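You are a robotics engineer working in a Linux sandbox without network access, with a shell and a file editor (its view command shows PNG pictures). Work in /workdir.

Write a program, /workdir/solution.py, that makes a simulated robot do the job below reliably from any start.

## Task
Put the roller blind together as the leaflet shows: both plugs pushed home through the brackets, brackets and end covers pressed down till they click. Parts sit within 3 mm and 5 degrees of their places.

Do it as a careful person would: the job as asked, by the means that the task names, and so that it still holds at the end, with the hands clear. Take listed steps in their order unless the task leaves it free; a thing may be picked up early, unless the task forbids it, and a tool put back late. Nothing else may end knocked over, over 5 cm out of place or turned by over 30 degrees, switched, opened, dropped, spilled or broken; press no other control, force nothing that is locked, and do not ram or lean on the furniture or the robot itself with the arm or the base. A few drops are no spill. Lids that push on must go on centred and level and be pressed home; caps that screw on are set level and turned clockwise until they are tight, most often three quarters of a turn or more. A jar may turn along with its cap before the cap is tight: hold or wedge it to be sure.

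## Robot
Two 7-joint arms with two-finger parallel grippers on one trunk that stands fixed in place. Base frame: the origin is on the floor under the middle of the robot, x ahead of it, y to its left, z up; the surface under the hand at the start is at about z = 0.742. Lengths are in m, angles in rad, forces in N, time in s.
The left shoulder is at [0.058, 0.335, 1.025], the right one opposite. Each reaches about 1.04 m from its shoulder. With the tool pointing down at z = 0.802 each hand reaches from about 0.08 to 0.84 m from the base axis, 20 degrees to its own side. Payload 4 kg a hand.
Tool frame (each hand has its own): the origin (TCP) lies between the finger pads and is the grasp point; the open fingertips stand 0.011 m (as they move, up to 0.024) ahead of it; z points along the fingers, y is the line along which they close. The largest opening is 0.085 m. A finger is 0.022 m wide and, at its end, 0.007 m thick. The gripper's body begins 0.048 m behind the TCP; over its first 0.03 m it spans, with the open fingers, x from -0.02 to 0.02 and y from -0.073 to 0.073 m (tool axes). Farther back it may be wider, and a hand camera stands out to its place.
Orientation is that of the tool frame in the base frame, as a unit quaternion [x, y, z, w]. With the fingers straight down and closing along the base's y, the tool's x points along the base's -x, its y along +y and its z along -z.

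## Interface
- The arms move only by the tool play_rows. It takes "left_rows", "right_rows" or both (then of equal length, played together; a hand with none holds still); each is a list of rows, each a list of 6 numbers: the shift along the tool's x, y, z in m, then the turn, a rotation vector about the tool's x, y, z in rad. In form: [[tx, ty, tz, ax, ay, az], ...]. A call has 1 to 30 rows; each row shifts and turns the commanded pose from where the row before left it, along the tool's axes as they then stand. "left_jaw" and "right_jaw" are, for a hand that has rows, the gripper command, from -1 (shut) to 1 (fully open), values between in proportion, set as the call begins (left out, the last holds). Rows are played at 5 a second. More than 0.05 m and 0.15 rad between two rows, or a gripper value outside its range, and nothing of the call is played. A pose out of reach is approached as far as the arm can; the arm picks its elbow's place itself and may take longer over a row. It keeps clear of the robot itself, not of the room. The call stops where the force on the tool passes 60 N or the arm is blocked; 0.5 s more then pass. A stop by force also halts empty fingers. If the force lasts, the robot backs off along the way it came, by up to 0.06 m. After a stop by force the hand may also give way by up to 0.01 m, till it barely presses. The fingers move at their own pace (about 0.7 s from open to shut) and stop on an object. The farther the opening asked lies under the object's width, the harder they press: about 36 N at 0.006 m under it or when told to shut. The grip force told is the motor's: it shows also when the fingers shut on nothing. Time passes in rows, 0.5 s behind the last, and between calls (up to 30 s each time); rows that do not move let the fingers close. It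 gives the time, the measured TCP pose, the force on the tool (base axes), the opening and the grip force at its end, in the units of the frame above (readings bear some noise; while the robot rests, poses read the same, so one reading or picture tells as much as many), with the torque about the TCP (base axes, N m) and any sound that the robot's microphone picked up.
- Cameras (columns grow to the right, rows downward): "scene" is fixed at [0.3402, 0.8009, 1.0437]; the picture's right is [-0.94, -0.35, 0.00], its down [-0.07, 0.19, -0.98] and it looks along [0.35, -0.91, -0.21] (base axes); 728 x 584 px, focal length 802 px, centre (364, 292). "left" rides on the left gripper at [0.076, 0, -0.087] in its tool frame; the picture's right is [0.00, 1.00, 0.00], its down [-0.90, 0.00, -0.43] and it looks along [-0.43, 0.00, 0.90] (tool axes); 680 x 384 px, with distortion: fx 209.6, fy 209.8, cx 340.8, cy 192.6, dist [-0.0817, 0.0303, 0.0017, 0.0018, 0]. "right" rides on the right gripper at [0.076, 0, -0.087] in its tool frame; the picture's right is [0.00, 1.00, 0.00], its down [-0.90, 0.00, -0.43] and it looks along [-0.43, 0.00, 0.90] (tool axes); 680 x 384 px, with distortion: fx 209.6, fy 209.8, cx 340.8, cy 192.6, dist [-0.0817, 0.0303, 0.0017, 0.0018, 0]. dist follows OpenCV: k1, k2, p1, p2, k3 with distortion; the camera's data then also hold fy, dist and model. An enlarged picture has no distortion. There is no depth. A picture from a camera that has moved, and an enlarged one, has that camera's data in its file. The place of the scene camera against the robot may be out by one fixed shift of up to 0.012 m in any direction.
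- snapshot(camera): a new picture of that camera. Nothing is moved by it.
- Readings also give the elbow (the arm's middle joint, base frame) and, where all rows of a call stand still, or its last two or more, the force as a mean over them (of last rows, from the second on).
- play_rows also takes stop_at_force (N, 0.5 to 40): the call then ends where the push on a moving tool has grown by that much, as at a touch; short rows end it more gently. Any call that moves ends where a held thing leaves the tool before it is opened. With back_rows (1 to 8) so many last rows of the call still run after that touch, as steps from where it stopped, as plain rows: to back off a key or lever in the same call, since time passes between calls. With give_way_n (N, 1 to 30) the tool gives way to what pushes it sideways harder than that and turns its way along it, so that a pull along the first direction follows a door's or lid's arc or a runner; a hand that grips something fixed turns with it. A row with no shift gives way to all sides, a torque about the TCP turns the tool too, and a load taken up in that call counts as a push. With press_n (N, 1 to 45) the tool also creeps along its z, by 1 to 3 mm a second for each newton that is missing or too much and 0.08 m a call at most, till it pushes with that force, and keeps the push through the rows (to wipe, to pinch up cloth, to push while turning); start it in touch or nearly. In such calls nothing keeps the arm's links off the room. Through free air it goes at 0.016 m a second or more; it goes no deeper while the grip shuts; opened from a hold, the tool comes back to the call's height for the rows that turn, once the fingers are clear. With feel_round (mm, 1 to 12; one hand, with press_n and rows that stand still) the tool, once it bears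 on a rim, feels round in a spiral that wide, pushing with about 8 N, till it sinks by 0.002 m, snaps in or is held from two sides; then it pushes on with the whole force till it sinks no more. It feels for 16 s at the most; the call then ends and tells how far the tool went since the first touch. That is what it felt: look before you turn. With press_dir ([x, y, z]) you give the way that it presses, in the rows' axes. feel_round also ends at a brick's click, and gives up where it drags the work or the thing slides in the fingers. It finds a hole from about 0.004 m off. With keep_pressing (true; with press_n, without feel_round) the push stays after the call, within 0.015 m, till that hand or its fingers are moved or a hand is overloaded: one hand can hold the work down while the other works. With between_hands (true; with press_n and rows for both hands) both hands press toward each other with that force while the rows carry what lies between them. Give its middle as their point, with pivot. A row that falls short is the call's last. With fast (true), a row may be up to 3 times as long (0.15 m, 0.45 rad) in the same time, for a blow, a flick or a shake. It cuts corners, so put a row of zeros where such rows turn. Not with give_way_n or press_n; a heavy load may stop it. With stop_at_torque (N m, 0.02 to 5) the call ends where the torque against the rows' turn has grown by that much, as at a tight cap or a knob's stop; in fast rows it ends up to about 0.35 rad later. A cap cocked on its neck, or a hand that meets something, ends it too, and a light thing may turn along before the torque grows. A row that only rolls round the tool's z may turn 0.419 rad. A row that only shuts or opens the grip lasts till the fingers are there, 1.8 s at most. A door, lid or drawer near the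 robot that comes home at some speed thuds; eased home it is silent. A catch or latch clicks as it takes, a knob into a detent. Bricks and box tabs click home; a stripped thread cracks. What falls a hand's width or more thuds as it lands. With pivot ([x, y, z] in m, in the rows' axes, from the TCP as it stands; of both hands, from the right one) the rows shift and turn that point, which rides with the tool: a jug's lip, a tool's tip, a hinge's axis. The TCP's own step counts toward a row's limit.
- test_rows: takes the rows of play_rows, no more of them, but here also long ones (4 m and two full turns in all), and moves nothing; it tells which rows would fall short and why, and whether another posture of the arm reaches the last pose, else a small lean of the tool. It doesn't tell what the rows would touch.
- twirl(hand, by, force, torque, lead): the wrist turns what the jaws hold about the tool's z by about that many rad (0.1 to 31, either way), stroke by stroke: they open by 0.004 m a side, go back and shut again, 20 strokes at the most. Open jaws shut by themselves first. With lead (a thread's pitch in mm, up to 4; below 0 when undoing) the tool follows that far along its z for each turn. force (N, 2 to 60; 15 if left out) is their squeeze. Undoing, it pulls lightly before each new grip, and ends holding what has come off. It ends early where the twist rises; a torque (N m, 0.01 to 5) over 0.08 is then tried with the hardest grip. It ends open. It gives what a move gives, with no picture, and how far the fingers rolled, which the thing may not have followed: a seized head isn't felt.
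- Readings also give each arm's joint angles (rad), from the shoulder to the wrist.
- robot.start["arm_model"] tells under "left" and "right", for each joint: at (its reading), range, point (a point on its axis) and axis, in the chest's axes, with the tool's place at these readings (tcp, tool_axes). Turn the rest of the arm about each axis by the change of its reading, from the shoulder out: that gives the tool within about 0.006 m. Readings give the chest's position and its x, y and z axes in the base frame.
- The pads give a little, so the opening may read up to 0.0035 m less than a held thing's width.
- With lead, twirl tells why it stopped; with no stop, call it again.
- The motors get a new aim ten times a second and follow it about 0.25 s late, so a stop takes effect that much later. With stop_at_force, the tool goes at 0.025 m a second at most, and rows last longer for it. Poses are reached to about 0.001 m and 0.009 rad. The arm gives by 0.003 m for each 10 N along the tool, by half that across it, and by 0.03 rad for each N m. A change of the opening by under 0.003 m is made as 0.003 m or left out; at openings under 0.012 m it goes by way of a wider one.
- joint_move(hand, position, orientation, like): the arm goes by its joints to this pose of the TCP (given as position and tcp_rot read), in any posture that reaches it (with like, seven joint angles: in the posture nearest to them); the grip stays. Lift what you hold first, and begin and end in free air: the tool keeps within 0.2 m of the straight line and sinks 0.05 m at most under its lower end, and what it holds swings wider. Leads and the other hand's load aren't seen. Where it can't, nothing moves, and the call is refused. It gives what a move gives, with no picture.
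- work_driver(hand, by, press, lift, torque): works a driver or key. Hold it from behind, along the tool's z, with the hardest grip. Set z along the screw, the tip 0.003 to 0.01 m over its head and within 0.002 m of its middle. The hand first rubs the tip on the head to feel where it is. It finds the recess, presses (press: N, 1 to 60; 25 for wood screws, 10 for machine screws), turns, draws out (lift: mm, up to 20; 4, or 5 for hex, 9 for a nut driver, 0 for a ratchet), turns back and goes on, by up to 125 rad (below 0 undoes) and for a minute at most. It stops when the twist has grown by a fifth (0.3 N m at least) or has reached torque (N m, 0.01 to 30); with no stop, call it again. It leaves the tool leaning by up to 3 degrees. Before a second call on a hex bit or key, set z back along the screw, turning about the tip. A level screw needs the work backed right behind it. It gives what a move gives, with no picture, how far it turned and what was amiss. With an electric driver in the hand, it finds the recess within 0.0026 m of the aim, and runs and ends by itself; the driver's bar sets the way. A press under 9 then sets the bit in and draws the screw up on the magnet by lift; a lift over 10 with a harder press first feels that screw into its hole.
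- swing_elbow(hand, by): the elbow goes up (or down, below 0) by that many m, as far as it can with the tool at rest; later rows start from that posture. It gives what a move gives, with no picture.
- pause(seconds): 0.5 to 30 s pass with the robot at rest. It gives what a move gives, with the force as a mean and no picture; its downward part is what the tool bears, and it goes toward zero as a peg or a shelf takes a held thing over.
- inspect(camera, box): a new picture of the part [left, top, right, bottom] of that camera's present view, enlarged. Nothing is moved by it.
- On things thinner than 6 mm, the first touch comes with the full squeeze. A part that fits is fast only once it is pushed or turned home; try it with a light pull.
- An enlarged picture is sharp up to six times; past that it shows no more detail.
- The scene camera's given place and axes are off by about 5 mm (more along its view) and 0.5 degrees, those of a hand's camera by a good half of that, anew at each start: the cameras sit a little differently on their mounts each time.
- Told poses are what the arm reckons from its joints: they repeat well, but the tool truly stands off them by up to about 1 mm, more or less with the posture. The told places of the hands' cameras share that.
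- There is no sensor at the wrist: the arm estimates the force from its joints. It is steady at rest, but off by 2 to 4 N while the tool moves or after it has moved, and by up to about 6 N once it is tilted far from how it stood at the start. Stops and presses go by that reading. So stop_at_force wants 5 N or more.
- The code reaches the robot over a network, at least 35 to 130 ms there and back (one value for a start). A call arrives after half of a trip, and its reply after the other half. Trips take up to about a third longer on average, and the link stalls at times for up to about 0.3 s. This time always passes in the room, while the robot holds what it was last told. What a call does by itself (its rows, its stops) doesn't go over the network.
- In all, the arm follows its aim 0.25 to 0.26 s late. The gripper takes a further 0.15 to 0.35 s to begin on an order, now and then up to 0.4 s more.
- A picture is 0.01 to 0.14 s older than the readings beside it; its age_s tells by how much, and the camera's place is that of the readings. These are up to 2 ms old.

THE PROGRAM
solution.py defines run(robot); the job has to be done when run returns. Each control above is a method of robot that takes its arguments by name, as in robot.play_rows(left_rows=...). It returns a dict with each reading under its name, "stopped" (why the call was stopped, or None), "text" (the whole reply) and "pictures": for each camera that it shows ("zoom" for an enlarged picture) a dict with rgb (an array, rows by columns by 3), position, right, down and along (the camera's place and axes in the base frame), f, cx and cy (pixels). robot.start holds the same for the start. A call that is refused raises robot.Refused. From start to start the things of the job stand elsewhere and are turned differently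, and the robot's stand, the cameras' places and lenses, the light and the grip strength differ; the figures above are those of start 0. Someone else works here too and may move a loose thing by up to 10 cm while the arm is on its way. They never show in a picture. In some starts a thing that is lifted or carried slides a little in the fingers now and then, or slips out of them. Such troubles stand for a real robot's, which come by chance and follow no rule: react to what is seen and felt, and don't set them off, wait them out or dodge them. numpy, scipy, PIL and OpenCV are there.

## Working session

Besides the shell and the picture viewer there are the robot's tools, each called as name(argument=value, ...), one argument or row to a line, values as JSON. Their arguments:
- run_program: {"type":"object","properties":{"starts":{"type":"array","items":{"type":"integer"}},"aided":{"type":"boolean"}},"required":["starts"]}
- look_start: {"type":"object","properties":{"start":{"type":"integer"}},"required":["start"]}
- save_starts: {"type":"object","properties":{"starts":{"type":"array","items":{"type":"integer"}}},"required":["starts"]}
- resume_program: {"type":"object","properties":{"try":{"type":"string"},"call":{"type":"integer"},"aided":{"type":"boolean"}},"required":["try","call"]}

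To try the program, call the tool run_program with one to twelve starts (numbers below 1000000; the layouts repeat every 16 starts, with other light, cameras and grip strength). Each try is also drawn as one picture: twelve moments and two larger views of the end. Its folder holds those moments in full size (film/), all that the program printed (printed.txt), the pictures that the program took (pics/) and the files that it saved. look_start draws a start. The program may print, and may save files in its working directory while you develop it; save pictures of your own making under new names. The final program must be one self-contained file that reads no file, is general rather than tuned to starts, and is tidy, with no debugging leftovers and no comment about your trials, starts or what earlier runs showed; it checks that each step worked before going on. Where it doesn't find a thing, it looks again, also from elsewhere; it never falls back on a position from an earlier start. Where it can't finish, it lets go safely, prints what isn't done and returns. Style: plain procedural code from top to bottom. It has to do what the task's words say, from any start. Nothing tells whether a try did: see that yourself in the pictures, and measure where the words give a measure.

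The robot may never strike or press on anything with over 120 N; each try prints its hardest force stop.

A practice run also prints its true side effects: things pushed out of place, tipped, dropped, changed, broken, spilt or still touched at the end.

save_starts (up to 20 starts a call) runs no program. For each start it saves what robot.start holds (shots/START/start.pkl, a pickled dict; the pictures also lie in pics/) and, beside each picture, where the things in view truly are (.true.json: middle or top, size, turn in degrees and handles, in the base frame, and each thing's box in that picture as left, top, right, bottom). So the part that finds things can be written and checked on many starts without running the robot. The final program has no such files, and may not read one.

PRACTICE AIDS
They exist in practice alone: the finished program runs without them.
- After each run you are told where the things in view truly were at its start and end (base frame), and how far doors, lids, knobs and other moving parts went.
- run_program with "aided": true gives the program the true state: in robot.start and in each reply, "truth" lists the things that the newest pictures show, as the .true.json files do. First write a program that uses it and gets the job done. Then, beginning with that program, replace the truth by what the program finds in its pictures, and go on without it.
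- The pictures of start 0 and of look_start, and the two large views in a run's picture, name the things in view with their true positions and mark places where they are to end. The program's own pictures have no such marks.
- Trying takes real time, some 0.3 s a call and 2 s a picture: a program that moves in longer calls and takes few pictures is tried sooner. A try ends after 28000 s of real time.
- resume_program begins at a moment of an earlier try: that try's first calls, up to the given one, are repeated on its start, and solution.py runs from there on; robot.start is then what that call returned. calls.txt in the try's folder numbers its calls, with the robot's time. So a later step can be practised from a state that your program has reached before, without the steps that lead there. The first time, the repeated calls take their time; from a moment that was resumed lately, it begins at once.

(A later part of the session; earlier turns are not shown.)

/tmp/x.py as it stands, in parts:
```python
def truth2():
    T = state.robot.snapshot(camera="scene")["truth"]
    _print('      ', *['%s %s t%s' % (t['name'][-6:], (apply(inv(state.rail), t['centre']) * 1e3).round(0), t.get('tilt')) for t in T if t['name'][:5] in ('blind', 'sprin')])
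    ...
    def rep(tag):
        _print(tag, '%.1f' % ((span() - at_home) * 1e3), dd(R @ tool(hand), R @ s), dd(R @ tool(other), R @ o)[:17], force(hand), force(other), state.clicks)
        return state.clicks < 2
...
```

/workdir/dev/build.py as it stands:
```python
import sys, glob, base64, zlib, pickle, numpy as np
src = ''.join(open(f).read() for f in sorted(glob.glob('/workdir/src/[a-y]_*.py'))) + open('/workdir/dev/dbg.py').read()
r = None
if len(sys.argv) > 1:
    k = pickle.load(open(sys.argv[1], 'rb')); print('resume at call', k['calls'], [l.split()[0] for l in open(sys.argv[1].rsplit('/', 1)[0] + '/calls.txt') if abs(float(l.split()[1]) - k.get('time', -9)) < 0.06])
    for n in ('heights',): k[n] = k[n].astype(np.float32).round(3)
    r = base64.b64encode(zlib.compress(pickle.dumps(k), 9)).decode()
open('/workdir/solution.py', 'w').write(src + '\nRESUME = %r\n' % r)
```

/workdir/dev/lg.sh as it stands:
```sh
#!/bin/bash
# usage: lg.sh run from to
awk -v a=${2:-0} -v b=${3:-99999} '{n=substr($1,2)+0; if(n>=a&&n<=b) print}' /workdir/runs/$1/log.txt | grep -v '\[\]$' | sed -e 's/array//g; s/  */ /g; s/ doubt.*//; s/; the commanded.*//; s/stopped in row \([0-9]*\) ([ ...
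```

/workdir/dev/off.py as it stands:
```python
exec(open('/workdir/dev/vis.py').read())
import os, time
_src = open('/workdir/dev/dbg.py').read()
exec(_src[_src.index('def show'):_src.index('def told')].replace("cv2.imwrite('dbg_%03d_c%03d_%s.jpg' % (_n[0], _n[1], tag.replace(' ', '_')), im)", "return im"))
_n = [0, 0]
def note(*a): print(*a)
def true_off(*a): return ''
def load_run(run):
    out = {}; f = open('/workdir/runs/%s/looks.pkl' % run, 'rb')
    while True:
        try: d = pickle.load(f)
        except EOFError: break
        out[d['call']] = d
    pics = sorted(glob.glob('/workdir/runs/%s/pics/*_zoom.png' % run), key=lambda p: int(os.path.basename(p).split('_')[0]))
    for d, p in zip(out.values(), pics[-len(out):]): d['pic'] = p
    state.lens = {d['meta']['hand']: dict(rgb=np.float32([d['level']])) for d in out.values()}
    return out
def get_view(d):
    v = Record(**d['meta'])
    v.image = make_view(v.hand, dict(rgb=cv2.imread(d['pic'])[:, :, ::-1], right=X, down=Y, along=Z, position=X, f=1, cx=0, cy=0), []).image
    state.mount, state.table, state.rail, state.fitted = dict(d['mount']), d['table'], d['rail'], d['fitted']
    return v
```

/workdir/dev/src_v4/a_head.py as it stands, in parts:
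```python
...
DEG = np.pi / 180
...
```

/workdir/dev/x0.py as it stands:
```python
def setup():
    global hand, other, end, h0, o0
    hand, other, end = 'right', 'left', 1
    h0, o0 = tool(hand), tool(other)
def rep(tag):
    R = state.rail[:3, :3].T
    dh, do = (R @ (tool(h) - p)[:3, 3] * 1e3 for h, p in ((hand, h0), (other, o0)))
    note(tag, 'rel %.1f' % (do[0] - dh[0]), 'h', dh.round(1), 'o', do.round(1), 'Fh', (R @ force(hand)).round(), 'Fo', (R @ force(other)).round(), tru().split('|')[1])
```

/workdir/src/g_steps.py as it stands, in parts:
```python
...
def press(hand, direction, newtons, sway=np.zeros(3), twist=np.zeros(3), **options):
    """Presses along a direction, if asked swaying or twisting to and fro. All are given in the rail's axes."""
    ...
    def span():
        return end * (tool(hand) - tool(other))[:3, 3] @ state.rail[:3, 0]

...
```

```bash
cd /workdir && cat src/b_shapes.py src/c_fit.py src/d_kinds.py; python3 dev/pl.py 035
```

```text
# ---------------------------------------------------------------- shapes of the parts

def loft(rings, caps=(True, True)):
    """Edges of the skin over polygons that follow each other along x.

    An edge is (start, end, normal of one face, normal of the other). Polygons that run
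    counter-clockwise in y and z make a body, clockwise ones a hole.
    """
    rings = np.array(rings, float)
    ahead = np.roll(rings, -1, axis=1)
    faces = unit(np.cross(ahead[:-1] - rings[:-1], rings[1:] - rings[:-1]))
    edges = []
    for j in range(rings.shape[1]):
        sides = [-X, *faces[:, j], X]
        for i in range(len(rings)):
            if (i > 0 or caps[0]) and (i < len(rings) - 1 or caps[1]):
                edges.append((rings[i, j], ahead[i, j], sides[i], sides[i + 1]))
            if i > 0:
                edges.append((rings[i - 1, j], rings[i, j], faces[i - 1, j - 1], faces[i - 1, j]))
    return edges


def prism(outline, start, end, caps=(True, True)):
    return loft([[(x, *corner) for corner in outline] for x in (start, end)], caps)


def circle(radius, height=0.0):
    angles = np.arange(40) * np.pi / 20
    return np.c_[radius * np.cos(angles), height + radius * np.sin(angles)]


def lathe(profile, caps=(True, True)):
    return loft([[(x, *corner) for corner in circle(radius)] for x, radius in profile], caps)


def block(low, high):
    return prism([(low[1], low[2]), (high[1], low[2]), (high[1], high[2]), (low[1], high[2])], low[0], high[0])


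def brick(low, high):
    """A convex solid: the normals and the offsets of its faces."""
    return np.r_[np.eye(3), -np.eye(3)], np.r_[high, np.negative(low)]


def drum(start, end, radius):
    normals = np.c_[np.zeros(20), circle(1.0)[::2]]
    return np.r_[normals, [X, -X]], np.r_[np.full(20, 0.987 * radius), end, -start]


def shape(edges, solids, spacing=2.0):
    """Points along the edges, and the solids that may hide them. Takes mm, gives m."""
    rows = []
    for start, end, first, second in edges:
        length = np.linalg.norm(end - start)
        count = max(1, round(length / spacing + 0.01))
        rows += [np.r_[start + (end - start) * (k + 0.5) / count, (end - start) / length, first, second, length / count]
                 for k in range(count)]
    return packed(np.array(rows) * ([MM] * 3 + [1] * 9 + [MM]), [(normals, offsets * MM) for normals, offsets in solids])


def packed(rows, solids):
    return Record(rows=rows, points=rows[:, :3], tangents=rows[:, 3:6], first=rows[:, 6:9], second=rows[:, 9:12],
                  lengths=rows[:, 12], sharp=np.sum(rows[:, 6:9] * rows[:, 9:12], axis=1) < 0.8, solids=solids)


def joined(pieces):
    """One shape out of shapes at poses."""
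    rows = [np.c_[apply(pose, form.points), form.rows[:, 3:12] @ np.kron(np.eye(3), pose[:3, :3].T), form.lengths] for form, pose in pieces]
    return packed(np.vstack(rows), [(normals @ pose[:3, :3].T, offsets + normals @ pose[:3, :3].T @ pose[:3, 3])
                                    for form, pose in pieces for normals, offsets in form.solids])


def rail_shape(length=200.0, width=28.0, height=12.0, slot=174.6, slot_x=3.5, slot_y=18.5):
    """Origin in the middle of the top face, x along the rail."""
    edges = block((-length, -width, -height), (length, width, 0))
    for x in (-slot, slot):
        corners = np.array([(x - slot_x, -slot_y, 0), (x + slot_x, -slot_y, 0), (x + slot_x, slot_y, 0), (x - slot_x, slot_y, 0)])
        edges += [(corners[k - 1], corners[k], Z, Z) for k in range(4)]
    return shape(edges, [brick((-length, -width, -height), (length, width, 0))])


def bracket_shape(thick=3.0, width=21.7, height=44.7, wide=20.0, narrow=10.9, hole=13.5, axis=23.0, tab=18.0, depth=8.0):
    """Origin in the middle between its shoulders, x through the hole, y toward the widely rounded corner."""
    halves = [[(tab, -depth), (tab, 0), (width, 0)] + [(width - r + r * np.cos(a), height - r + r * np.sin(a))
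                                                       for a in np.linspace(0, np.pi / 2, 7)] for r in (wide, narrow)]
    edges = prism(halves[0] + [(-y, z) for y, z in halves[1][::-1]], -thick, thick) + prism(circle(hole, axis)[::-1], -thick, thick)
    solids = [brick((-thick, -tab, -depth), (thick, tab, axis - hole)), brick((-thick, hole, 0), (thick, width, height - wide)),
              brick((-thick, -width, 0), (thick, -hole, height - narrow)), brick((-thick, -hole, axis + hole), (thick, 5, height - 1))]
    return shape(edges, solids, 1.5)


def plug_shape(length, shaft=12.9, head=19.55, thick=12.0, lead=3.0, tip=9.8):
    """Origin in the middle of the head's inner face, x toward the tip."""
    edges = lathe([(-thick, head - 0.8), (0.8 - thick, head), (0, head)])
    edges += lathe([(0, shaft), (length - lead, shaft), (length, tip)], (False, True))
    return shape(edges, [drum(0.8 - thick, 0, head), drum(0, length - lead, shaft)], 1.5)


def roller_shape(length=170.8, cloth=160.0, radius=22.0, tube=14.8):
    """Origin in the middle, x along the tube."""
    edges = lathe([(-cloth, radius), (cloth, radius)])
    edges += lathe([(-length, tube), (-cloth, tube)]) + lathe([(cloth, tube), (length, tube)])
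    return shape(edges, [drum(-cloth, cloth, radius), drum(-length, length, tube)], 2.5)


def cover_shape(thick=11.9, width=25.55, height=25.5, gap=16.0, roof=15.45, wall=2.5, lip=2.5):
    """Origin in the middle, x along the rail, z toward the closed end."""
    half = [(gap, roof), (gap, -height), (width, -height), (width, height)]
    face = half + [(-y, z) for y, z in half[::-1]]
    edges = [edge for edge in prism(face, -thick, thick) if edge[0][0] == edge[1][0] or abs(edge[0][1]) > gap + 1]
    solids = [brick((-thick, -width, height - wall), (thick, width, height))]
    for side in (-1, 1):
        span = sorted((side * (width - wall), side * width))
        solids.append(brick((-thick, span[0], -height), (thick, span[1], height)))
        x = sorted((side * (thick - lip), side * thick))
        solids += [brick((x[0], -width, roof), (x[1], width, height)), brick((x[0], gap, -height), (x[1], width, height)),
                   brick((x[0], -width, -height), (x[1], -gap, height))]
    return shape(edges, solids, 1.5)


def fingertip(opening):
    """How far the fingertips stand ahead of the TCP."""
    return 0.011 + 0.0533 * (np.sqrt(1 - ((opening / 2 - 0.0052) / 0.057) ** 2) - 0.756)


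def pads_shape(opening, width=11.0, thick=6.5, length=37.5, corner=5.0):
    """Both finger pads, in the tool's frame."""
    half, tip = opening / 2 / MM, fingertip(opening) / MM
    side = [(width, tip - length)] + [(width - corner * (1 - np.cos(a)), tip - corner * (1 - np.sin(a)))
                                      for a in np.linspace(0, np.pi / 2, 7)]
    spans = (-half - thick, -half), (half, half + thick)
    edges = [edge for span in spans for edge in prism(side + [(-y, z) for y, z in side[::-1]], *span)]
    solids = [brick((low, -width, tip - length), (high, width, tip - corner)) for low, high in spans]
    pads = shape([edge for edge in edges if max(edge[0][2], edge[1][2]) > tip - length + 1], solids, 1.5)
    return joined([(pads, frame(axes=rot(np.pi / 2 * Z)))])


@functools.cache
def hand_boxes(opening):
    """Boxes (lowest and highest corner, in the tool's axes) that hold the fingers, the gripper, the camera and the wrist."""
    tip, half = fingertip(opening) / MM, opening / 2 / MM
    knuckle = max(half + 30, 62)
    finger = [((-11, half, tip - 38), (11, half + 7.5, tip)), ((-7.5, half + 7, tip - 46), (7.5, half + 13, tip - 12)),
              ((-19.5, half - 1, tip - 60), (19.5, half + 13, tip - 45)), ((-14, half + 10, tip - 62), (14, half + 31, tip - 47)),
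              ((-20, max(half - 15, 1), -50), (20, knuckle, tip - 60)), ((-20, 0, -80), (20, knuckle, -48))]
    mirrored = [((low[0], -high[1], low[2]), (high[0], -low[1], high[2])) for low, high in finger]
    bulk = [((-40, -45, -160), (40, 45, -80)), ((-48, -48, -330), (48, 48, -160)), ((-64, -22, -130), (-30, 22, -80)),
            ((40, -48, -185), (80, 48, -145)), ((45, -22, -125), (102, 22, -74))]
    return np.array(finger + mirrored + bulk) * MM


RAIL, BRACKET, ROLLER, COVER = rail_shape(), bracket_shape(), roller_shape(), cover_shape()
SPRING_PLUG, IDLE_PLUG = plug_shape(55.0), plug_shape(28.0)
RAIL_TOP = np.array([(x, y, z) for x in range(-150, 151, 6) for y, z in ((-14, 4), (0, 0), (14, 4))]) * MM
SUNK_BRACKET = packed(BRACKET.rows[BRACKET.points[:, 2] > 0.1 * MM], BRACKET.solids)

# ---------------------------------------------------------------- fitting shapes to pictures

def make_view(hand, picture, hiders):
    """An enlarged picture as brightness and two colour contrasts, with its camera."""
    level = np.float32(state.lens[hand]["rgb"].mean())
    logs = np.log(cv2.GaussianBlur(picture["rgb"].astype(np.float32), (0, 0), 0.8 if level > 30 else 1.2) * 95 / level + 12)
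    red, green, blue = np.moveaxis(logs, 2, 0)
    image = np.dstack([logs.mean(axis=2), 3 * (blue - (red + green) / 2), 2 * (red - green)])
    axes = Rotation.from_matrix(np.array([picture["right"], picture["down"], picture["along"]]).T).as_matrix()
    return Record(hand=hand, image=image, told=frame(picture["position"], axes), f=picture["f"],
                  centre=np.array([picture["cx"], picture["cy"]]) - PIXEL_MIDDLE, shift=np.eye(4), hiders=hiders)


def camera_of(view):
    return view.told @ state.mount[view.hand] @ view.shift


def pixels(view, points):
    """Where points given in the camera's axes lie in the picture."""
    return points[..., :2] / np.maximum(points[..., 2:], 1e-3) * view.f + view.centre


def sample(image, where):
    flat = where.reshape(-1, 2).astype(np.float32)
    grid = np.pad(flat, ((0, -len(flat) % 512), (0, 0))).reshape(-1, 512, 2)
    values = cv2.remap(image, grid, None, cv2.INTER_LINEAR, borderMode=cv2.BORDER_REPLICATE)
    return values.reshape(-1, *image.shape[2:])[:len(flat)].reshape(*where.shape[:-1], *image.shape[2:])


def in_picture(view, where, margin):
    return np.all((where > margin) & (where < np.array(view.image.shape[1::-1]) - 1 - margin), axis=-1)


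def hidden(points, eye, solids, margin):
    """Which points lie behind one of the solids, these grown by margin."""
    covered = np.zeros(len(points), bool)
    for normals, offsets in solids:
        room = offsets + margin - points @ normals.T
        rate = (eye - points) @ normals.T
        crossing = room / np.where(np.abs(rate) < 1e-12, 1e-12, rate)
        enter = np.where(rate < 0, crossing, 0).max(axis=1)
        leave = np.where(rate >= 0, crossing, 1).min(axis=1)
        covered |= np.maximum(enter, 0) < np.minimum(leave, 1)
    return covered


def outline(form, pose, view, hiders=None):
    """The edge points of a shape that face the camera, with their outward normals in the picture.

    With hiders (solids, their pose, a margin), only those in the picture and not behind these.
    """
    camera = camera_of(view)
    to_camera = inv(camera) @ pose
    eye = inv(to_camera)[:3, 3]
    sight = unit(eye - form.points)
    first, second = np.sum(sight * form.first, axis=1), np.sum(sight * form.second, axis=1)
    rim = first * second < 0
    seen = apply(to_camera, form.points)
    keep = (rim | form.sharp & (np.minimum(first, second) > 0) | (first == second) & (first > 0.1)) & (seen[:, 2] > 0.03)
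    index = np.flatnonzero(keep & (in_picture(view, pixels(view, seen), 4) | (hiders is None)))
    index = index[~hidden(form.points[index], eye, form.solids, -0.15 * MM)]
    for solids, place, margin in hiders or []:
        index = index[~hidden(apply(inv(place) @ pose, form.points[index]), apply(inv(place), camera[:3, 3]), solids, margin)]
    across = np.cross(sight[index], form.tangents[index])
    lengths = form.lengths[index] * np.linalg.norm(across, axis=1)
    across *= np.where(np.sum(across * (form.first + form.second)[index], axis=1) < 0, -1, 1)[:, None]
    normals = unit((across @ to_camera[:3, :3].T)[:, :2])
    return Record(index=index, seen=seen[index], where=pixels(view, seen[index]), normals=normals,
                  lengths=lengths, rim=rim[index])


def find_edges(item, view, tolerance, others):
    """Looks across each edge of a body for the edge in the picture, about tolerance far."""
    edge = outline(item.form, item.pose, view, view.hiders + [(other.form.solids, other.pose, 0.3 * MM) for other in others])
    if len(edge.index) < 5:
        return None
    scale = view.f / np.median(edge.seen[:, 2])
    spread = max(tolerance * scale, 1.0)
    steps = np.arange(-int(2 * spread + 3), int(2 * spread + 3) + 1)
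    along = edge.normals[:, ::-1] * [1, -1] * max(0.35 * MM * scale, 0.7)
    where = edge.where[:, None] + steps[None, :, None] * edge.normals[:, None]
    profile = sum(sample(view.image, where + k * along[:, None]) for k in (-1, 0, 1)) / 3
    slope = np.linalg.norm(np.gradient(ndimage.gaussian_filter1d(profile, 0.6 + 0.06 * spread, axis=1), axis=1), axis=2)
    slope *= in_picture(view, where, 1)
    left, middle, right = slope[:, :-2], slope[:, 1:-1], slope[:, 2:]
    merit = (middle >= left) * (middle > right) * middle ** 2 / (middle + 0.08) ** 1.5 * np.exp(-0.5 * (steps[1:-1] / spread) ** 2)
    rows, best = np.arange(len(merit)), merit.argmax(axis=1)
    left, middle, right = left[rows, best], middle[rows, best], right[rows, best]
    offset = steps[1:-1][best] + np.clip(0.5 * (right - left) / np.maximum(2 * middle - left - right, 1e-6), -1, 1)
    target = edge.where + offset[:, None] * edge.normals
    edge.planes = unit(np.c_[edge.normals, -np.sum(edge.normals * (target - view.centre), axis=1) / view.f])
    edge.strength = (merit.max(axis=1) > 0) * middle ** 2 / (middle ** 2 + 0.025 ** 2)
    edge.noise = np.hypot(0.15 * MM, 0.5 / scale)
    edge.miss = np.abs(offset) / scale
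    return edge


def body(form, pose, spread, axes=np.eye(3)):
    """A shape that may lie spread far from a pose, along and about the given axes."""
    return Record(form=form, pose=pose, spread=np.array(spread), axes=axes)


def fit(bodies, views, start, mount_play=0.0):
    """Moves bodies till their edges lie on those in the views, looking about start far for them.

    The first view sets the frame, the others may shift a little against it. With mount_play, the
    mount of the views' camera is corrected too: it may turn, and shift that far as seen at the TCP.
    Each body is given the length of its edges in view and the share of it that was found.
    """
    blocks = [(item.pose, np.kron(np.eye(2), item.axes), item.spread) for item in bodies]
    for view in views:
        view.shift = np.eye(4)
        slack = 1e-3 if view is views[0] else 1 if view.hand == views[0].hand else 3
        blocks.append((np.eye(4), np.eye(6), slack * np.repeat([0.5 * MM, 0.06 * DEG], 3)))
    calibrate = [views[0].hand] if mount_play else []
    about_tcp = np.eye(6)
    about_tcp[3:, :3] = np.cross(np.eye(3), inv(CAMERA)[:3, 3])
    blocks += [(state.mount[hand], about_tcp, np.repeat([mount_play, 0.4 * DEG], 3)) for hand in calibrate]
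    prior = linalg.block_diag(*[basis @ np.diag(spread ** -2) @ basis.T for _, basis, spread in blocks])
    tolerances = [start * 0.6 ** k for k in range(12) if start * 0.6 ** k > 0.35 * MM] + [0.35 * MM] * 2
    for tolerance in tolerances:
        found = [(i, j, edge) for i, item in enumerate(bodies) for j, view in enumerate(views)
                 if (edge := find_edges(item, view, tolerance, [other for other in bodies if other is not item]))]
        for _ in range(3):
            poses = [item.pose for item in bodies] + [view.shift for view in views] + [state.mount[hand] for hand in calibrate]
            errors = [np.r_[now[:3, 3] - then[:3, 3], rotvec(now[:3, :3] @ then[:3, :3].T)] for now, (then, _, _) in zip(poses, blocks)]
            normal, pull = prior.copy(), prior @ np.concatenate(errors)
            for i, j, edge in found:
                camera, pose = camera_of(views[j]), bodies[i].pose
                arms = bodies[i].form.points[edge.index] @ pose[:3, :3].T
                seen = apply(inv(camera), arms + pose[:3, 3])
                miss = np.sum(seen * edge.planes, axis=1)
                planes = edge.planes @ camera[:3, :3].T
                rates = np.zeros((len(miss), len(blocks), 6))
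                rates[:, i] = np.c_[planes, np.cross(arms, planes)]
                rates[:, len(bodies) + j] = -np.c_[edge.planes, np.cross(seen, edge.planes)]
                if calibrate:
                    rates[:, -1] = rates[:, len(bodies) + j]
                rates = rates.reshape(len(miss), -1)
                weights = edge.strength * edge.lengths / (8 * MM) / edge.noise ** 2
                weights /= (1 + (miss / max(0.8 * tolerance, 1.5 * edge.noise)) ** 2) ** 2
                normal += rates.T @ (rates * weights[:, None])
                pull += rates.T @ (weights * miss)
            steps = -np.linalg.solve(normal, pull).reshape(-1, 6)
            poses = [frame(pose[:3, 3] + step[:3], rot(step[3:]) @ pose[:3, :3]) for pose, step in zip(poses, steps)]
            for item in bodies:
                item.pose = poses.pop(0)
            for view in views:
                view.shift = poses.pop(0)
            state.mount.update(zip(calibrate, poses))
    for i, item in enumerate(bodies):
        edges = [edge for k, _, edge in found if k == i]
        matched = sum(np.sum(edge.lengths * edge.strength * np.exp(-0.5 * (edge.miss / (2 * edge.noise)) ** 2)) for edge in edges)
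        item.length = sum(edge.lengths.sum() for edge in edges)
        item.share = matched / max(item.length, 0.03)
        item.doubt = np.sqrt(np.diag(np.linalg.inv(normal)))[6 * i:6 * i + 6]
    return bodies[0]

# ---------------------------------------------------------------- the parts: how they lie, are held and sit

FULL, HALF = 2 * np.pi, np.pi
GREY_BLUENESS = -0.28
GREY, DARK = [(-0.9, 2), (0.4, 9), (-0.7, 0.15)], [(-9, -0.3), (0.5, 9), (-0.7, 0.15)]
BLUE, ORANGE = [(-1.2, 1), (0.9, 9), (-9, 0.05)], [(-2, 0.5), (-99, -0.3), (0.3, 9)]
LEFT_END, RIGHT_END = -1, 1
RAIL_HEIGHT, SLOT, BRACKET_SEAT, CRADLE, AXIS = 12 * MM, 174.6 * MM, 1.5 * MM, 22.3 * MM, 24.5 * MM


def rest(form, height, pitch=0.0, roll=0.0, turn=FULL, middle=(0, 0, 0), lay=False):
    """A way to rest on the table: the origin height mm up, the middle over the z axis.
    It looks the same after turn. With lay, the part may be put down that way."""
    axes = rot(pitch * DEG * Y) @ rot(roll * DEG * X)
    return Record(form=form, pose=frame((height * Z - axes @ middle * [1, 1, 0]) * MM, axes), turn=turn, lay=lay)


def leanings(form, pitches, rolls=1):
    """Ways in which a part may lean on something."""
    middle = (form.points.min(axis=0) + form.points.max(axis=0)) / 2 / MM
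    angles = [(pitch, roll) for pitch in pitches for roll in np.arange(0, 360, 360 / max(1, round(rolls * np.cos(pitch * DEG))))]
    return [rest(form, -np.min(form.points @ (rot(pitch * DEG * Y) @ rot(roll * DEG * X))[2]) / MM, pitch, roll, middle=middle)
            for pitch, roll in angles]


def grasps(tip, closing, angle, width, opening, seats=True):
    """Two grasps, with the camera on either side. The fingertips end at tip (mm) and point along -z,
    turned by an angle about the line of closing. With seats, the part can be fitted in that grasp."""
    pointing = rot(angle * DEG * closing) @ -Z
    place = np.multiply(tip, MM) - fingertip(width * MM) * pointing
    return [Record(pose=frame(place, np.c_[np.cross(way, pointing), way, pointing]), width=width * MM, opening=opening * MM,
                   give=4 * MM, seats=seats) for way in (closing, -closing)]


def bracket_grasps():
    found = []
    for angle in (0, 15, -15, 30, -30):
        found += grasps((0, 21 * np.sin(angle * DEG), 38 - 21 * np.cos(angle * DEG)), X, angle, 6, 30)
    for side in (-1, 1):
        found += grasps((side * 7.3, 0, 9), Y, side * 38, 43.4, 62) + grasps((-side * 1.2, 0, 13), Y, side * 90, 43.4, 62, False)
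    return found


def plug_grasps():
    return grasps((-12.5, 0, -7), Y, 0, 39.1, 56) + grasps((-9.5, 0, -7), Y, -45, 39.1, 56) + grasps((14, 0, -2), Y, 45, 25.8, 56, False)


def cover_grasps():
    found = grasps((0, 0, -3), Y, 0, 51.1, 70)
    for angle in (38, 65, 90, 115, 135, 147):
        tip = (11 * abs(np.cos(angle * DEG)) - 9, 0, -6 * np.cos(angle * DEG))
        found += grasps(tip, Y, angle, 51.1, 70, angle < 45)
    return found + grasps((0, 11, 11), X, -45, 23.8, 45, False)


ROLLS = [frame(axes=rot(angle * DEG * X)) for angle in range(0, 360, 10)]
SAME, TURNED = np.eye(4), frame(axes=rot(np.pi * Z))
PITCHES = np.linspace(-90, 90, 9)
KINDS = {
    "bracket": Record(form=BRACKET, radius=0.025, colour=DARK, twins=[SAME], grasps=bracket_grasps(),
                      rests=[rest(SUNK_BRACKET, 13.8)] + [rest(BRACKET, 3, pitch, middle=18 * Z, lay=True) for pitch in (90, -90)],
                      leanings=leanings(BRACKET, PITCHES, 14)),
    "roller": Record(form=ROLLER, radius=0.17, colour=BLUE, twins=ROLLS + [TURNED @ roll for roll in ROLLS],
                     grasps=grasps((0, 0, -9), Y, 0, 44, 66)[:1], rests=[rest(ROLLER, 25, turn=HALF)],
                     leanings=leanings(ROLLER, (0, 3, 6, 10))),
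    "spring plug": Record(form=SPRING_PLUG, radius=0.035, colour=ORANGE, twins=ROLLS, grasps=plug_grasps(),
                          rests=[rest(SPRING_PLUG, 19.4, 7.3, middle=20 * X, lay=True),
                                 rest(SPRING_PLUG, 12, -90, turn=0.1), rest(SPRING_PLUG, 55, 90, turn=0.1)],
                          leanings=leanings(SPRING_PLUG, range(-75, 76, 15))),
    "idle plug": Record(form=IDLE_PLUG, radius=0.025, colour=GREY, twins=ROLLS, grasps=plug_grasps(),
                        rests=[rest(IDLE_PLUG, 18.9, 14.9, middle=8 * X, lay=True),
                               rest(IDLE_PLUG, 12, -90, turn=0.1), rest(IDLE_PLUG, 28, 90, turn=0.1)],
                        leanings=leanings(IDLE_PLUG, range(-75, 76, 15))),
    "cover": Record(form=COVER, radius=0.03, colour=GREY, twins=[SAME, TURNED], grasps=cover_grasps(),
                    rests=[rest(COVER, 11.9, 90, lay=True), rest(COVER, 25.5, turn=HALF, lay=True),
                           rest(COVER, 25.5, 0, 90), rest(COVER, 25.5, 0, 180, HALF)],
                    leanings=leanings(COVER, PITCHES[4:], 16)),
}
STEPS = [("bracket", LEFT_END), ("bracket", RIGHT_END), ("roller", 0), ("spring plug", LEFT_END), ("idle plug", RIGHT_END),
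         ("cover", LEFT_END), ("cover", RIGHT_END)]


def on_rail():
    """The steps whose parts are on the rail, the last one perhaps not yet secured."""
    return STEPS[:len(state.fitted) + state.placed]


def seat_of(name, end):
    """Where a part belongs, in the rail's frame: x toward the robot's right, y away from the robot."""
    if name == "bracket":
        return frame((end * SLOT, 0, BRACKET_SEAT))
    if name == "roller":
        left, right = (AXIS if plug in on_rail() else CRADLE for plug in STEPS[3:5])
        return frame((left + right) / 2 * Z, rot((left - right) / (2 * SLOT) * Y))
    if name == "cover":
        return frame((end * (SLOT + 6 * MM), 0, 25.5 * MM))
    return frame((end * (SLOT + 3 * MM), 0, AXIS)) @ (SAME if end == LEFT_END else TURNED)


def way_out(name, end):
    """The direction in which a part leaves its seat, in the rail's axes, and how far the seat still guides it."""
    return (end * X, KINDS[name].form.points[:, 0].max()) if "plug" in name else (Z, 0.01)


def in_its_seat(place):
    """Whether the part of the present step, with its middle at a place, is in its seat or partly so."""
    name, end = STEPS[len(state.fitted)]
    outward, most = way_out(name, end)
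    off = apply(inv(state.rail), place) - centre(Record(form=KINDS[name].form, pose=seat_of(name, end)))
    return np.linalg.norm(off - np.clip(off @ outward, 0, most) * outward) < 4 * MM


def assembly():
    """The rail with the parts that have been fitted to it."""
    return joined([(RAIL, SAME)] + [(KINDS[name].form, seat_of(name, end)) for name, end in state.fitted])
035_start13 spri 46.1@13 28.7@13 15.7@13 1.2@13 POP 0.1@13 0.1@13 seen0.4
035_start13 idle 19.3@13 11.4@13 4.3@13 0.2@13 -1.0@13 -1.0@13 seen0.2
035_start14 spri 46.5@13 37.0@13 27.3@13 17.6@13 8.3@13 3.6@13 POP 0.0@13 -0.2@13 seen0.4
035_start14 idle 18.9@13 11.6@13 3.7@13 -1.1@13 -1.0@13 seen0.2
035_start15 spri 46.6@13 41.1@13 32.0@13 24.7@13 17.0@13 9.3@13 3.8@13 0.2@13 -0.8@13 -0.8@15 seen-0.2
035_start15 idle 19.0@13 8.3@13 -0.0@13 0.0@13 seen0.3
035_start21 spri 46.8@13 42.8@13 34.1@15 25.0@15 17.7@15 9.1@15 5.6@15 2.9@15 POP -0.6@15 -1.3@15 -1.3@17 seen0.3
035_start21 idle 18.4@13 12.5@13 5.6@13 1.8@13 -1.2@13 -1.8@13 -1.6@15 seen0.4
035_start4 spri 44.8@13 34.3@13 25.5@13 14.5@13 5.6@13 -0.4@13 POP -0.5@13 seen0.3
035_start4 idle 9.5@17 7.4@17 6.3@17 5.2@17 4.5@17 3.6@19 2.4@21 0.7@21 -0.3@21 -1.2@21 -1.5@21 -1.6@21 seen0.2
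035_start9 spri 37.5@15 31.3@15 26.3@15 19.9@15 13.7@15 8.0@15 5.4@15 3.0@15 2.4@15 POP -1.0@17 -1.3@17 seen0.4
035_start9 idle 18.5@13 12.0@13 7.0@13 1.8@13 -1.1@13 -1.9@13 -1.6@15 seen0.1
```

```bash
cd /workdir && cat /tmp/x0.py; echo ------; cat /tmp/x.py; echo -----; cat dev/e5.py; ls runs | tail -20
```

```text
def truth2():
    T = state.robot.snapshot(camera="scene")["truth"]
    _print('      ', *['%s %s t%s' % (t['name'][-6:], (apply(inv(state.rail), t['centre']) * 1e3).round(0), t.get('tilt')) for t in T if t['name'][:5] in ('blind', 'sprin')])
def experiment():
    hand, other, end = "left", "right", -1
    s, o = tool(hand), tool(other); R = inv(state.rail)
    span = lambda: end * (tool(hand) - tool(other))[:3, 3] @ state.rail[:3, 0]
    at_home = span() - TOGO
    pivot = (apply(inv(s) @ state.rail, (end * (SLOT + TOGO), 0, AXIS)) * [1, 0, 1]).tolist()
    def rep(tag):
        _print(tag, '%.1f' % ((span() - at_home) * 1e3), dd(R @ tool(hand), R @ s), dd(R @ tool(other), R @ o)[:17], force(hand), force(other), state.clicks)
        return state.clicks < 2
------
def truth2():
    T = state.robot.snapshot(camera="scene")["truth"]
    _print('      ', *['%s %s t%s' % (t['name'][-6:], (apply(inv(state.rail), t['centre']) * 1e3).round(0), t.get('tilt')) for t in T if t['name'][:5] in ('blind', 'sprin')])
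def experiment():
    hand, other, end = "left", "right", -1
    s, o = tool(hand), tool(other); R = inv(state.rail)
    span = lambda: end * (tool(hand) - tool(other))[:3, 3] @ state.rail[:3, 0]
    at_home = span() - TOGO
    pivot = (apply(inv(s) @ state.rail, (end * (SLOT + TOGO), 0, AXIS)) * [1, 0, 1]).tolist()
    def rep(tag):
        _print(tag, '%.1f' % ((span() - at_home) * 1e3), dd(R @ tool(hand), R @ s), dd(R @ tool(other), R @ o)[:17], force(hand), force(other), state.clicks)
        return state.clicks < 2
    for n in (13, 13, 15, 15, 15, 16):
        press(hand, X, n)
        if span() - at_home < 0.001: break
    if rep(n): return
    for n in (1, 1): press(hand, X, n)
    if rep('unloaded'): return
    truth2()
    for a in (2, 6, 12):
        press(hand, X, 1, twist=a * DEG * X, pivot=pivot)
        if rep('twist %d' % a): return
    for ax in (X, Y, Z):
        for d in (3, -6, 3):
            nudge(other, ax * d * MM, 0.001)
            if rep('move %s' % (ax * d)): return truth2()
            if d < 0: truth2()
TOGO = 0.0036
-----
# experiment builder: e5.py RUN STATE_K LOOK_CALL body.py
import sys, glob, pickle, numpy as np, subprocess
exec(open('/workdir/dev/off.py').read())
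run, k, upto, body_ = sys.argv[1], sys.argv[2], int(sys.argv[3]), sys.argv[4]
f = open('/workdir/runs/%s/looks.pkl' % run, 'rb'); rail = None
while True:
    try: d = pickle.load(f)
    except EOFError: break
    if d['call'] <= upto: rail = d['rail']
subprocess.run(['python3', '/workdir/dev/build.py', '/workdir/runs/%s/state_%s.pkl' % (run, k)])
open('/workdir/solution.py', 'a').write('''
def truth():
    T = state.robot.snapshot(camera="scene")["truth"]
    r = [t for t in T if t['name'] == 'blind rail'][0]
    R = state.rail[:3, :3].T
    _print('    rail', (R @ (np.array(r['centre']) - state.rail[:3, 3]) * 1e3).round(0), 't%%s' %% r['tilt'], *['%%s %%s t%%s' %% (t['name'][-7:], (R @ (np.array(t['centre']) - r['centre']) * 1e3).round(0), t.get('tilt')) for t in T if t is not r and 'oller' not in t['name'] and abs((R @ (np.array(t['centre']) - r['centre']))[1]) < 0.02 and abs((R @ (np.array(t['centre']) - r['centre']))[0]) < 0.23])
def run(robot):
    vars(state).update(robot=robot, reading=robot.start); restore(); state.rail = np.array(%r); state.grip = None
    state.aim = {hand: tool(hand) for hand in HANDS}
    experiment()
''' % rail.tolist() + open(body_).read())
030_start6
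030_start7
031_start4
032_start4
033_start14
034_start0
034_start21
034_start4
034_start5
034_start7
035_start13
035_start14
035_start15
035_start21
035_start4
035_start9
036_start14
037_start14
038_start14
039_start14
```

```bash
cd /workdir && grep -n -E "fed|to go|CHECKP|pop" runs/035_start9/log.txt | head -30; grep -n -E "press_n" runs/035_start9/calls.txt | cut -c1-150 | sed -n 5,14p; W=150 dev/lg.sh 035_start9 205 240 | head -30
```

```text
31:[93 254s] CHECKPOINT ('bracket', -1)
51:[138 351s] CHECKPOINT ('bracket', 1)
65:[179 432s] CHECKPOINT ('roller', 0)
75:[211 490s] fed  F [1.6 1.7 0.2] gap 38.1
80:[216 498s] to go 48.7 [-0.6 -5.4  0.1]
82:[217 500s] to go 42.9 [-1.  -8.4  1.5]
84:[218 502s] to go 37.5 [-0.6 -9.   1.1]
86:[219 505s] to go 31.3 [ -1.  -10.2   1.1]
88:[220 507s] to go 26.3 [ 0.  -9.9  1.5]
90:[221 509s] to go 19.9 [  0.2 -10.2   2. ]
92:[222 511s] to go 13.7 [ -0.6 -10.2   1.8]
94:[223 513s] to go 8.0 [ -0.6 -10.6   2.2]
96:[224 516s] to go 5.4 [ -0.6 -10.    1.1]
98:[225 518s] to go 3.0 [ -1.2 -10.6   1.8]
100:[226 520s] to go 2.4 [ -1.9 -11.1   1.7]
101:[227 522s]   * play_rows heard: pop
102:[227 522s] press 17  F [ 5.5 15.   0.8] gap 38.1 heard: pop
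103:[227 522s] to go -1.0 [ -2.1 -12.8   2.7]
105:[228 524s] to go -1.3 [ -1.8 -12.8   2.4]
114:[251 586s] CHECKPOINT ('spring plug', -1)
125:[288 665s] fed  F [ 0.7 -1.3 -0.8] gap 38.8
130:[293 673s] to go 18.5 [ 0.1  6.1 -1.3]
132:[294 676s] to go 12.0 [ 0.2  8.3 -1.6]
134:[295 678s] to go 7.0 [ 0.1  8.4 -1.8]
136:[296 680s] to go 1.8 [ 0.3  8.7 -1.7]
138:[297 682s] to go -1.1 [-0.2 10.2 -1. ]
140:[298 684s] to go -1.9 [-0.1 11.5 -0.9]
142:[299 686s] to go -1.6 [ 0.3 12.5 -1.2]
147:[314 718s] CHECKPOINT ('idle plug', 1)
173:[378 884s] CHECKPOINT ('cover', -1)
[205 477s] fit 0.76 0.78 rail [-0.6 -0.7 -0.1][-0. 0. -0.1] ERR rail [-0.3 -0.8 -0.5] part [ 0.5 1.2 -0.9] tilt 21
[205 477s] held [-0.7 0.1 0.2][-0. -0. -0.1]
[211 490s] fed F [1.6 1.7 0.2] gap 38.1
[211 490s] [-52.62 -0.4 -0.24]
[213 493s] down [-0.1 0.2 0.6][ 0.1 0.1 -0. ] F [3.1 1.3 1. ] gap 66.1
[214 495s] grip [ 0.4 -0. 1. ][ 0.1 0.1 -0. ] F [1.2 0.1 4.1] gap 43.7
[216 498s] press 13 F [ 3.8 10. -0.3] gap 38.1
[216 498s] to go 48.7 [-0.6 -5.4 0.1]
[217 500s] press 15 F [ 6.5 11.4 -0.2] gap 38.1
[217 500s] to go 42.9 [-1. -8.4 1.5]
[218 502s] press 15 F [ 3.2 11.1 -0.2] gap 38.1
[218 502s] to go 37.5 [-0.6 -9. 1.1]
[219 505s] press 15 F [ 4.8 11.2 -0.3] gap 38.1
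[219 505s] to go 31.3 [ -1. -10.2 1.1]
[220 507s] press 15 F [ 4. 11.6 0.8] gap 38.1
[220 507s] to go 26.3 [ 0. -9.9 1.5]
[221 509s] press 15 F [ 3.8 12.1 -1.1] gap 38.1
[221 509s] to go 19.9 [ 0.2 -10.2 2. ]
[222 511s] press 15 F [ 4.2 10.7 0.4] gap 38.1
[222 511s] to go 13.7 [ -0.6 -10.2 1.8]
[223 513s] press 15 F [ 5.2 11.4 1.4] gap 38.1
[223 513s] to go 8.0 [ -0.6 -10.6 2.2]
[224 516s] press 15 F [ 5.6 12.1 -1.2] gap 38.1
[224 516s] to go 5.4 [ -0.6 -10. 1.1]
[225 518s] press 15 F [ 5.6 14.3 0.5] gap 38.1
[225 518s] to go 3.0 [ -1.2 -10.6 1.8]
[226 520s] press 15 F [ 5.9 13.8 0.4] gap 38.1
[226 520s] to go 2.4 [ -1.9 -11.1 1.7]
[227 522s] * play_rows heard: pop
[227 522s] press 17 F [ 5.5 15. 0.8] gap 38.1 heard: pop
```

```bash
cd /workdir && sed -n 212,232p runs/035_start9/calls.txt | cut -c1-120; grep -n -E "fed|to go" runs/035_start4/log.txt | tail -24; grep -n -E "fed|to go" runs/035_start21/log.txt | head -4
```

```text
212 490.6 s play_rows
213 493.3 s play_rows
214 495.1 s play_rows
215 496.1 s play_rows
216 498.2 s play_rows
217 500.4 s play_rows
218 502.5 s play_rows
219 504.6 s play_rows
220 506.8 s play_rows
221 508.9 s play_rows
222 511.1 s play_rows
223 513.3 s play_rows
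224 515.5 s play_rows
225 517.7 s play_rows
226 519.8 s play_rows
227 522.0 s play_rows
228 524.1 s play_rows
229 526.2 s play_rows
230 528.6 s play_rows
231 529.7 s play_rows
232 530.8 s play_rows
81:[210 499s] to go 25.5 [ 0.5 -9.1  0.1]
83:[211 501s] to go 14.5 [-2.  -8.7  1.7]
85:[212 503s] to go 5.6 [ -0.3 -10.9   2.3]
87:[213 505s] to go -0.4 [ -0.2 -10.9   0.8]
90:[214 507s] to go -0.5 [ -0.7 -13.8   1.8]
109:[266 632s] fed  F [ 2.1 -1.   0.3] gap 38.7
114:[271 641s] to go 24.4 [-0.1  5.9 -3.1]
116:[272 643s] to go 23.7 [-0.9  8.7 -4.1]
118:[273 645s] to go 20.2 [-0.9  9.7 -4.9]
120:[274 647s] to go 17.5 [-0.5 10.2 -3.6]
122:[275 649s] to go 13.8 [ 0.6 10.1 -2.5]
124:[276 651s] to go 11.4 [-0.9 11.9 -2.4]
126:[277 654s] to go 9.5 [ 0.5 12.8 -3.1]
128:[278 656s] to go 7.4 [-0.2 13.  -2.8]
130:[279 658s] to go 6.3 [ 0.5 13.4 -2.3]
132:[280 660s] to go 5.2 [-0.6 13.1 -1.9]
134:[281 662s] to go 4.5 [-0.7 13.4 -2.7]
136:[282 664s] to go 3.6 [-0.7 13.6 -1.4]
138:[283 666s] to go 2.4 [-0.2 15.2 -0.4]
140:[284 669s] to go 0.7 [-0.3 14.7 -2.6]
142:[285 671s] to go -0.3 [ 0.5 15.4 -1.7]
144:[286 673s] to go -1.2 [-0.1 14.9 -2. ]
146:[287 675s] to go -1.5 [-0.4 15.6 -2. ]
148:[288 677s] to go -1.6 [-0.8 14.9 -3.4]
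82:[247 578s] fed  F [-0.5  0.5  1.2] gap 38.9
87:[252 587s] to go 46.8 [-2.9 -6.5 -0.3]
89:[253 589s] to go 42.8 [-3.6 -8.1 -0.5]
91:[254 591s] to go 34.1 [-3.6 -9.6  1.8]
```

```bash
cd /workdir && (cat /tmp/x0.py; cat <<'E'
    for n, a in ((8, 6), (8, 6), (8, 12), (8, 12), (5, 12), (5, 12), (5, 16), (8, 16), (10, 12), (10, 12)):
        if span() - at_home < 0.010: break
        press(hand, X, n, twist=a * DEG * X, pivot=pivot)
        if rep('%d N %d deg' % (n, a)): return
    for n, a in [(8, 12)] * 6 + [(10, 12)] * 3 + [(12, 12)] * 3:
        if span() - at_home < 0.0005: break
        press(hand, X, n, twist=a * DEG * X, pivot=pivot)
        if rep('%d N %d deg' % (n, a)): return
    for n in (1, 1): press(hand, X, n)
    rep('unloaded')
    truth2()
TOGO = 0.0526
E
) > /tmp/x.py && python3 dev/e5.py 035_start9 3 205 /tmp/x.py
```

```text
resume at call 179 ['178', '179']
```

resume_program(
  try="035_start9",
  call=215,
  aided=true,
)

```text
start 9: the program ran to its end; ended at 537 s after 20 calls; force stops 0; side effects: blind roller is still touched; blind spring plug is still touched; picture: runs/040_start9/film.png
truly, at the start (base frame, m): blind rail middle [0.53, 0.008, 0.746], turned -102.0 degrees; blind roller middle [0.404, 0.052, 0.765], turned -105.0 degrees; spring plug middle [0.596, 0.278, 0.754], turned -134.0 degrees; idle plug middle [0.353, -0.157, 0.754], turned -28.0 degrees; blind bracket middle [0.703, 0.132, 0.768], turned -115.0 degrees; blind bracket middle [0.682, 0.086, 0.768], turned -115.0 degrees; end cover middle [0.632, -0.084, 0.75], turned 168.0 degrees; end cover middle [0.546, -0.287, 0.75], turned 47.0 degrees; plug rest middle [0.498, 0.281, 0.745], turned 83.0 degrees; plug rest middle [0.437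, -0.237, 0.745], turned -97.0 degrees; bracket rest middle [0.693, 0.109, 0.744], turned -115.0 degrees; backup power module middle [0.404, -0.387, 0.756], turned -97.0 degrees; data module middle [0.494, -0.397, 0.756], turned -97.0 degrees
truly, at the end (base frame, m): blind rail middle [0.529, 0.009, 0.746], turned -102.0 degrees; blind roller middle [0.529, 0.009, 0.774], turned -102.0 degrees; spring plug middle [0.562, 0.162, 0.774], turned -102.0 degrees; idle plug middle [0.353, -0.158, 0.755], turned -29.0 degrees; blind bracket middle [0.566, 0.18, 0.769], turned -102.0 degrees; blind bracket middle [0.492, -0.161, 0.769], turned -102.0 degrees; end cover middle [0.632, -0.084, 0.75], turned 168.0 degrees; end cover middle [0.546, -0.287, 0.75], turned 47.0 degrees; plug rest middle [0.498, 0.281, 0.745], turned 83.0 degrees; roller rest middle [0.404, 0.052, 0.743], turned -105.0 degrees; bracket rest middle [0.693, 0.109, 0.744], turned -115.0 degrees; plug rest middle [0.437, -0.237, 0.745], turned -97.0 degrees; roller blind leaflet middle [0.852, -0.046, 0.87], turned -96.0 degrees; data module middle [0.494, -0.397, 0.756], turned -97.0 degrees; backup power module middle [0.404, -0.387, 0.756], turned -97.0 degrees; switch module middle [0.583, -0.408, 0.756], turned -97.0 degrees
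8 N 6 deg 50.7 [4.5 0.8 0.2][0.1 0.2 0.1] [ 2.6  0.3 -0.3][ [ 2.4  6.6 -0.7] [ 1.2 -3.3  0.1] 2
8 N 6 deg 48.6 [ 7.1  0.5 -0.1][-0.1  0.1  0.3] [ 3.   0.2 -0.3][ [3.7 6.9 0.6] [ 1.3 -4.9 -0.3] 2
8 N 12 deg 46.2 [ 9.7  0.7 -0.2][0.1 0.3 0.4] [ 3.3  0.5 -0.5][ [ 1.2  6.8 -0.4] [ 1.4 -4.4 -0.9] 2
8 N 12 deg 42.3 [13.   0.6  0.3][-0.2  0.2  0.1] [2.7 0.3 0.2][-0. [2.4 4.9 0.2] [ 1.3 -4.6 -0.1] 2
5 N 12 deg 40.5 [13.4 -0.1  0.2][0.1 0.4 0.2] [ 1.3 -0.   0.3][ [1.4 3.4 0. ] [ 2.1 -1.5 -0.5] 2
5 N 12 deg 39.1 [14.6 -0.4 -0. ][0.2 0.  0.2] [ 1.1 -0.3  0.2][ [ 2.3  4.5 -1.4] [ 1.3 -2.5 -0.2] 2
5 N 16 deg 37.3 [16.  -0.2  0.4][0. 0. 0.] [ 0.7 -0.4  0.9][ [ 3.1  2.7 -0.8] [ 1.6 -1.2 -0.8] 2
8 N 16 deg 33.4 [21.1 -0.2 -0.4][0.2 0.3 0.2] [ 1.9 -0.3  0.2][ [2.8 4.9 0.1] [ 1.5 -2.1 -1.1] 2
10 N 12 deg 29.3 [26.1 -0.2 -0.1][-0.   0.2  0.4] [ 2.8 -0.2  0.2][ [ 3.8  6.1 -2.1] [-0.6 -3.9 -0.5] 2
10 N 12 deg 23.8 [31.5  0.4  0.2][0.1 0.4 0.1] [ 2.8 -0.   0.1][ [ 1.8  7.5 -1.6] [ 0.2 -4.9 -0.2] 2
8 N 12 deg 20.6 [34.2 -0.5  0.2][0.2 0.1 0.2] [ 2.2 -0.3 -0.1][ [ 3.9  5.5 -2.5] [ 0.  -4.4 -0.9] 2
8 N 12 deg 17.6 [37.5 -0.1  0.6][0.3 0.4 0.2] [ 2.5 -0.2  0.1][ [ 3.3  7.5 -0.1] [ 0.1 -5.3  0.2] 2
8 N 12 deg 13.7 [41.  -0.1  0.9][-0.2  0.2  0.3] [ 2.  -0.4  0.1][ [3.1 5.6 0.3] [ 0.9 -3.2  0.1] 2
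8 N 12 deg 10.6 [44.  -0.2  0.6][0.5 0.3 0.2] [ 2.  -0.3 -0. ][ [3.3 5.2 1.5] [ 0.7 -3.7  0.3] 2
8 N 12 deg 7.7 [47.2 -0.   0.5][0.2 0.1 0.3] [ 2.3 -0.2  0.1][ [2.  6.1 2.8] [ 0.8 -3.1 -1.1] 2
8 N 12 deg 4.2 [50.3 -0.2  1. ][0.2 0.1 0.2] [ 1.8 -0.4  0.2][ [ 1.5  6.4 -0.3] [ 1.1 -1.8 -1.3] 2
10 N 12 deg -0.1 [55.4  0.   0.6][0.3 0.1 0.4] [ 2.6 -0.3 -0. ][ [2.  8.1 0.1] [ 1.2 -3.7 -0.6] 2
unloaded 0.9 [51.6  0.1  0.5][ 0.2 -0.3  0.1] [-0.1 -0.2  0.2][ [0.7 2.1 1. ] [ 2.9  1.2 -2.1] 2
       d rail [ 0. -1. -3.] t0 roller [ 0. -1. 25.] t10 g plug [-156.   -1.   25.] t21 racket [-175.   -1.   20.] t0 racket [174.  -1.  20.] t0
```

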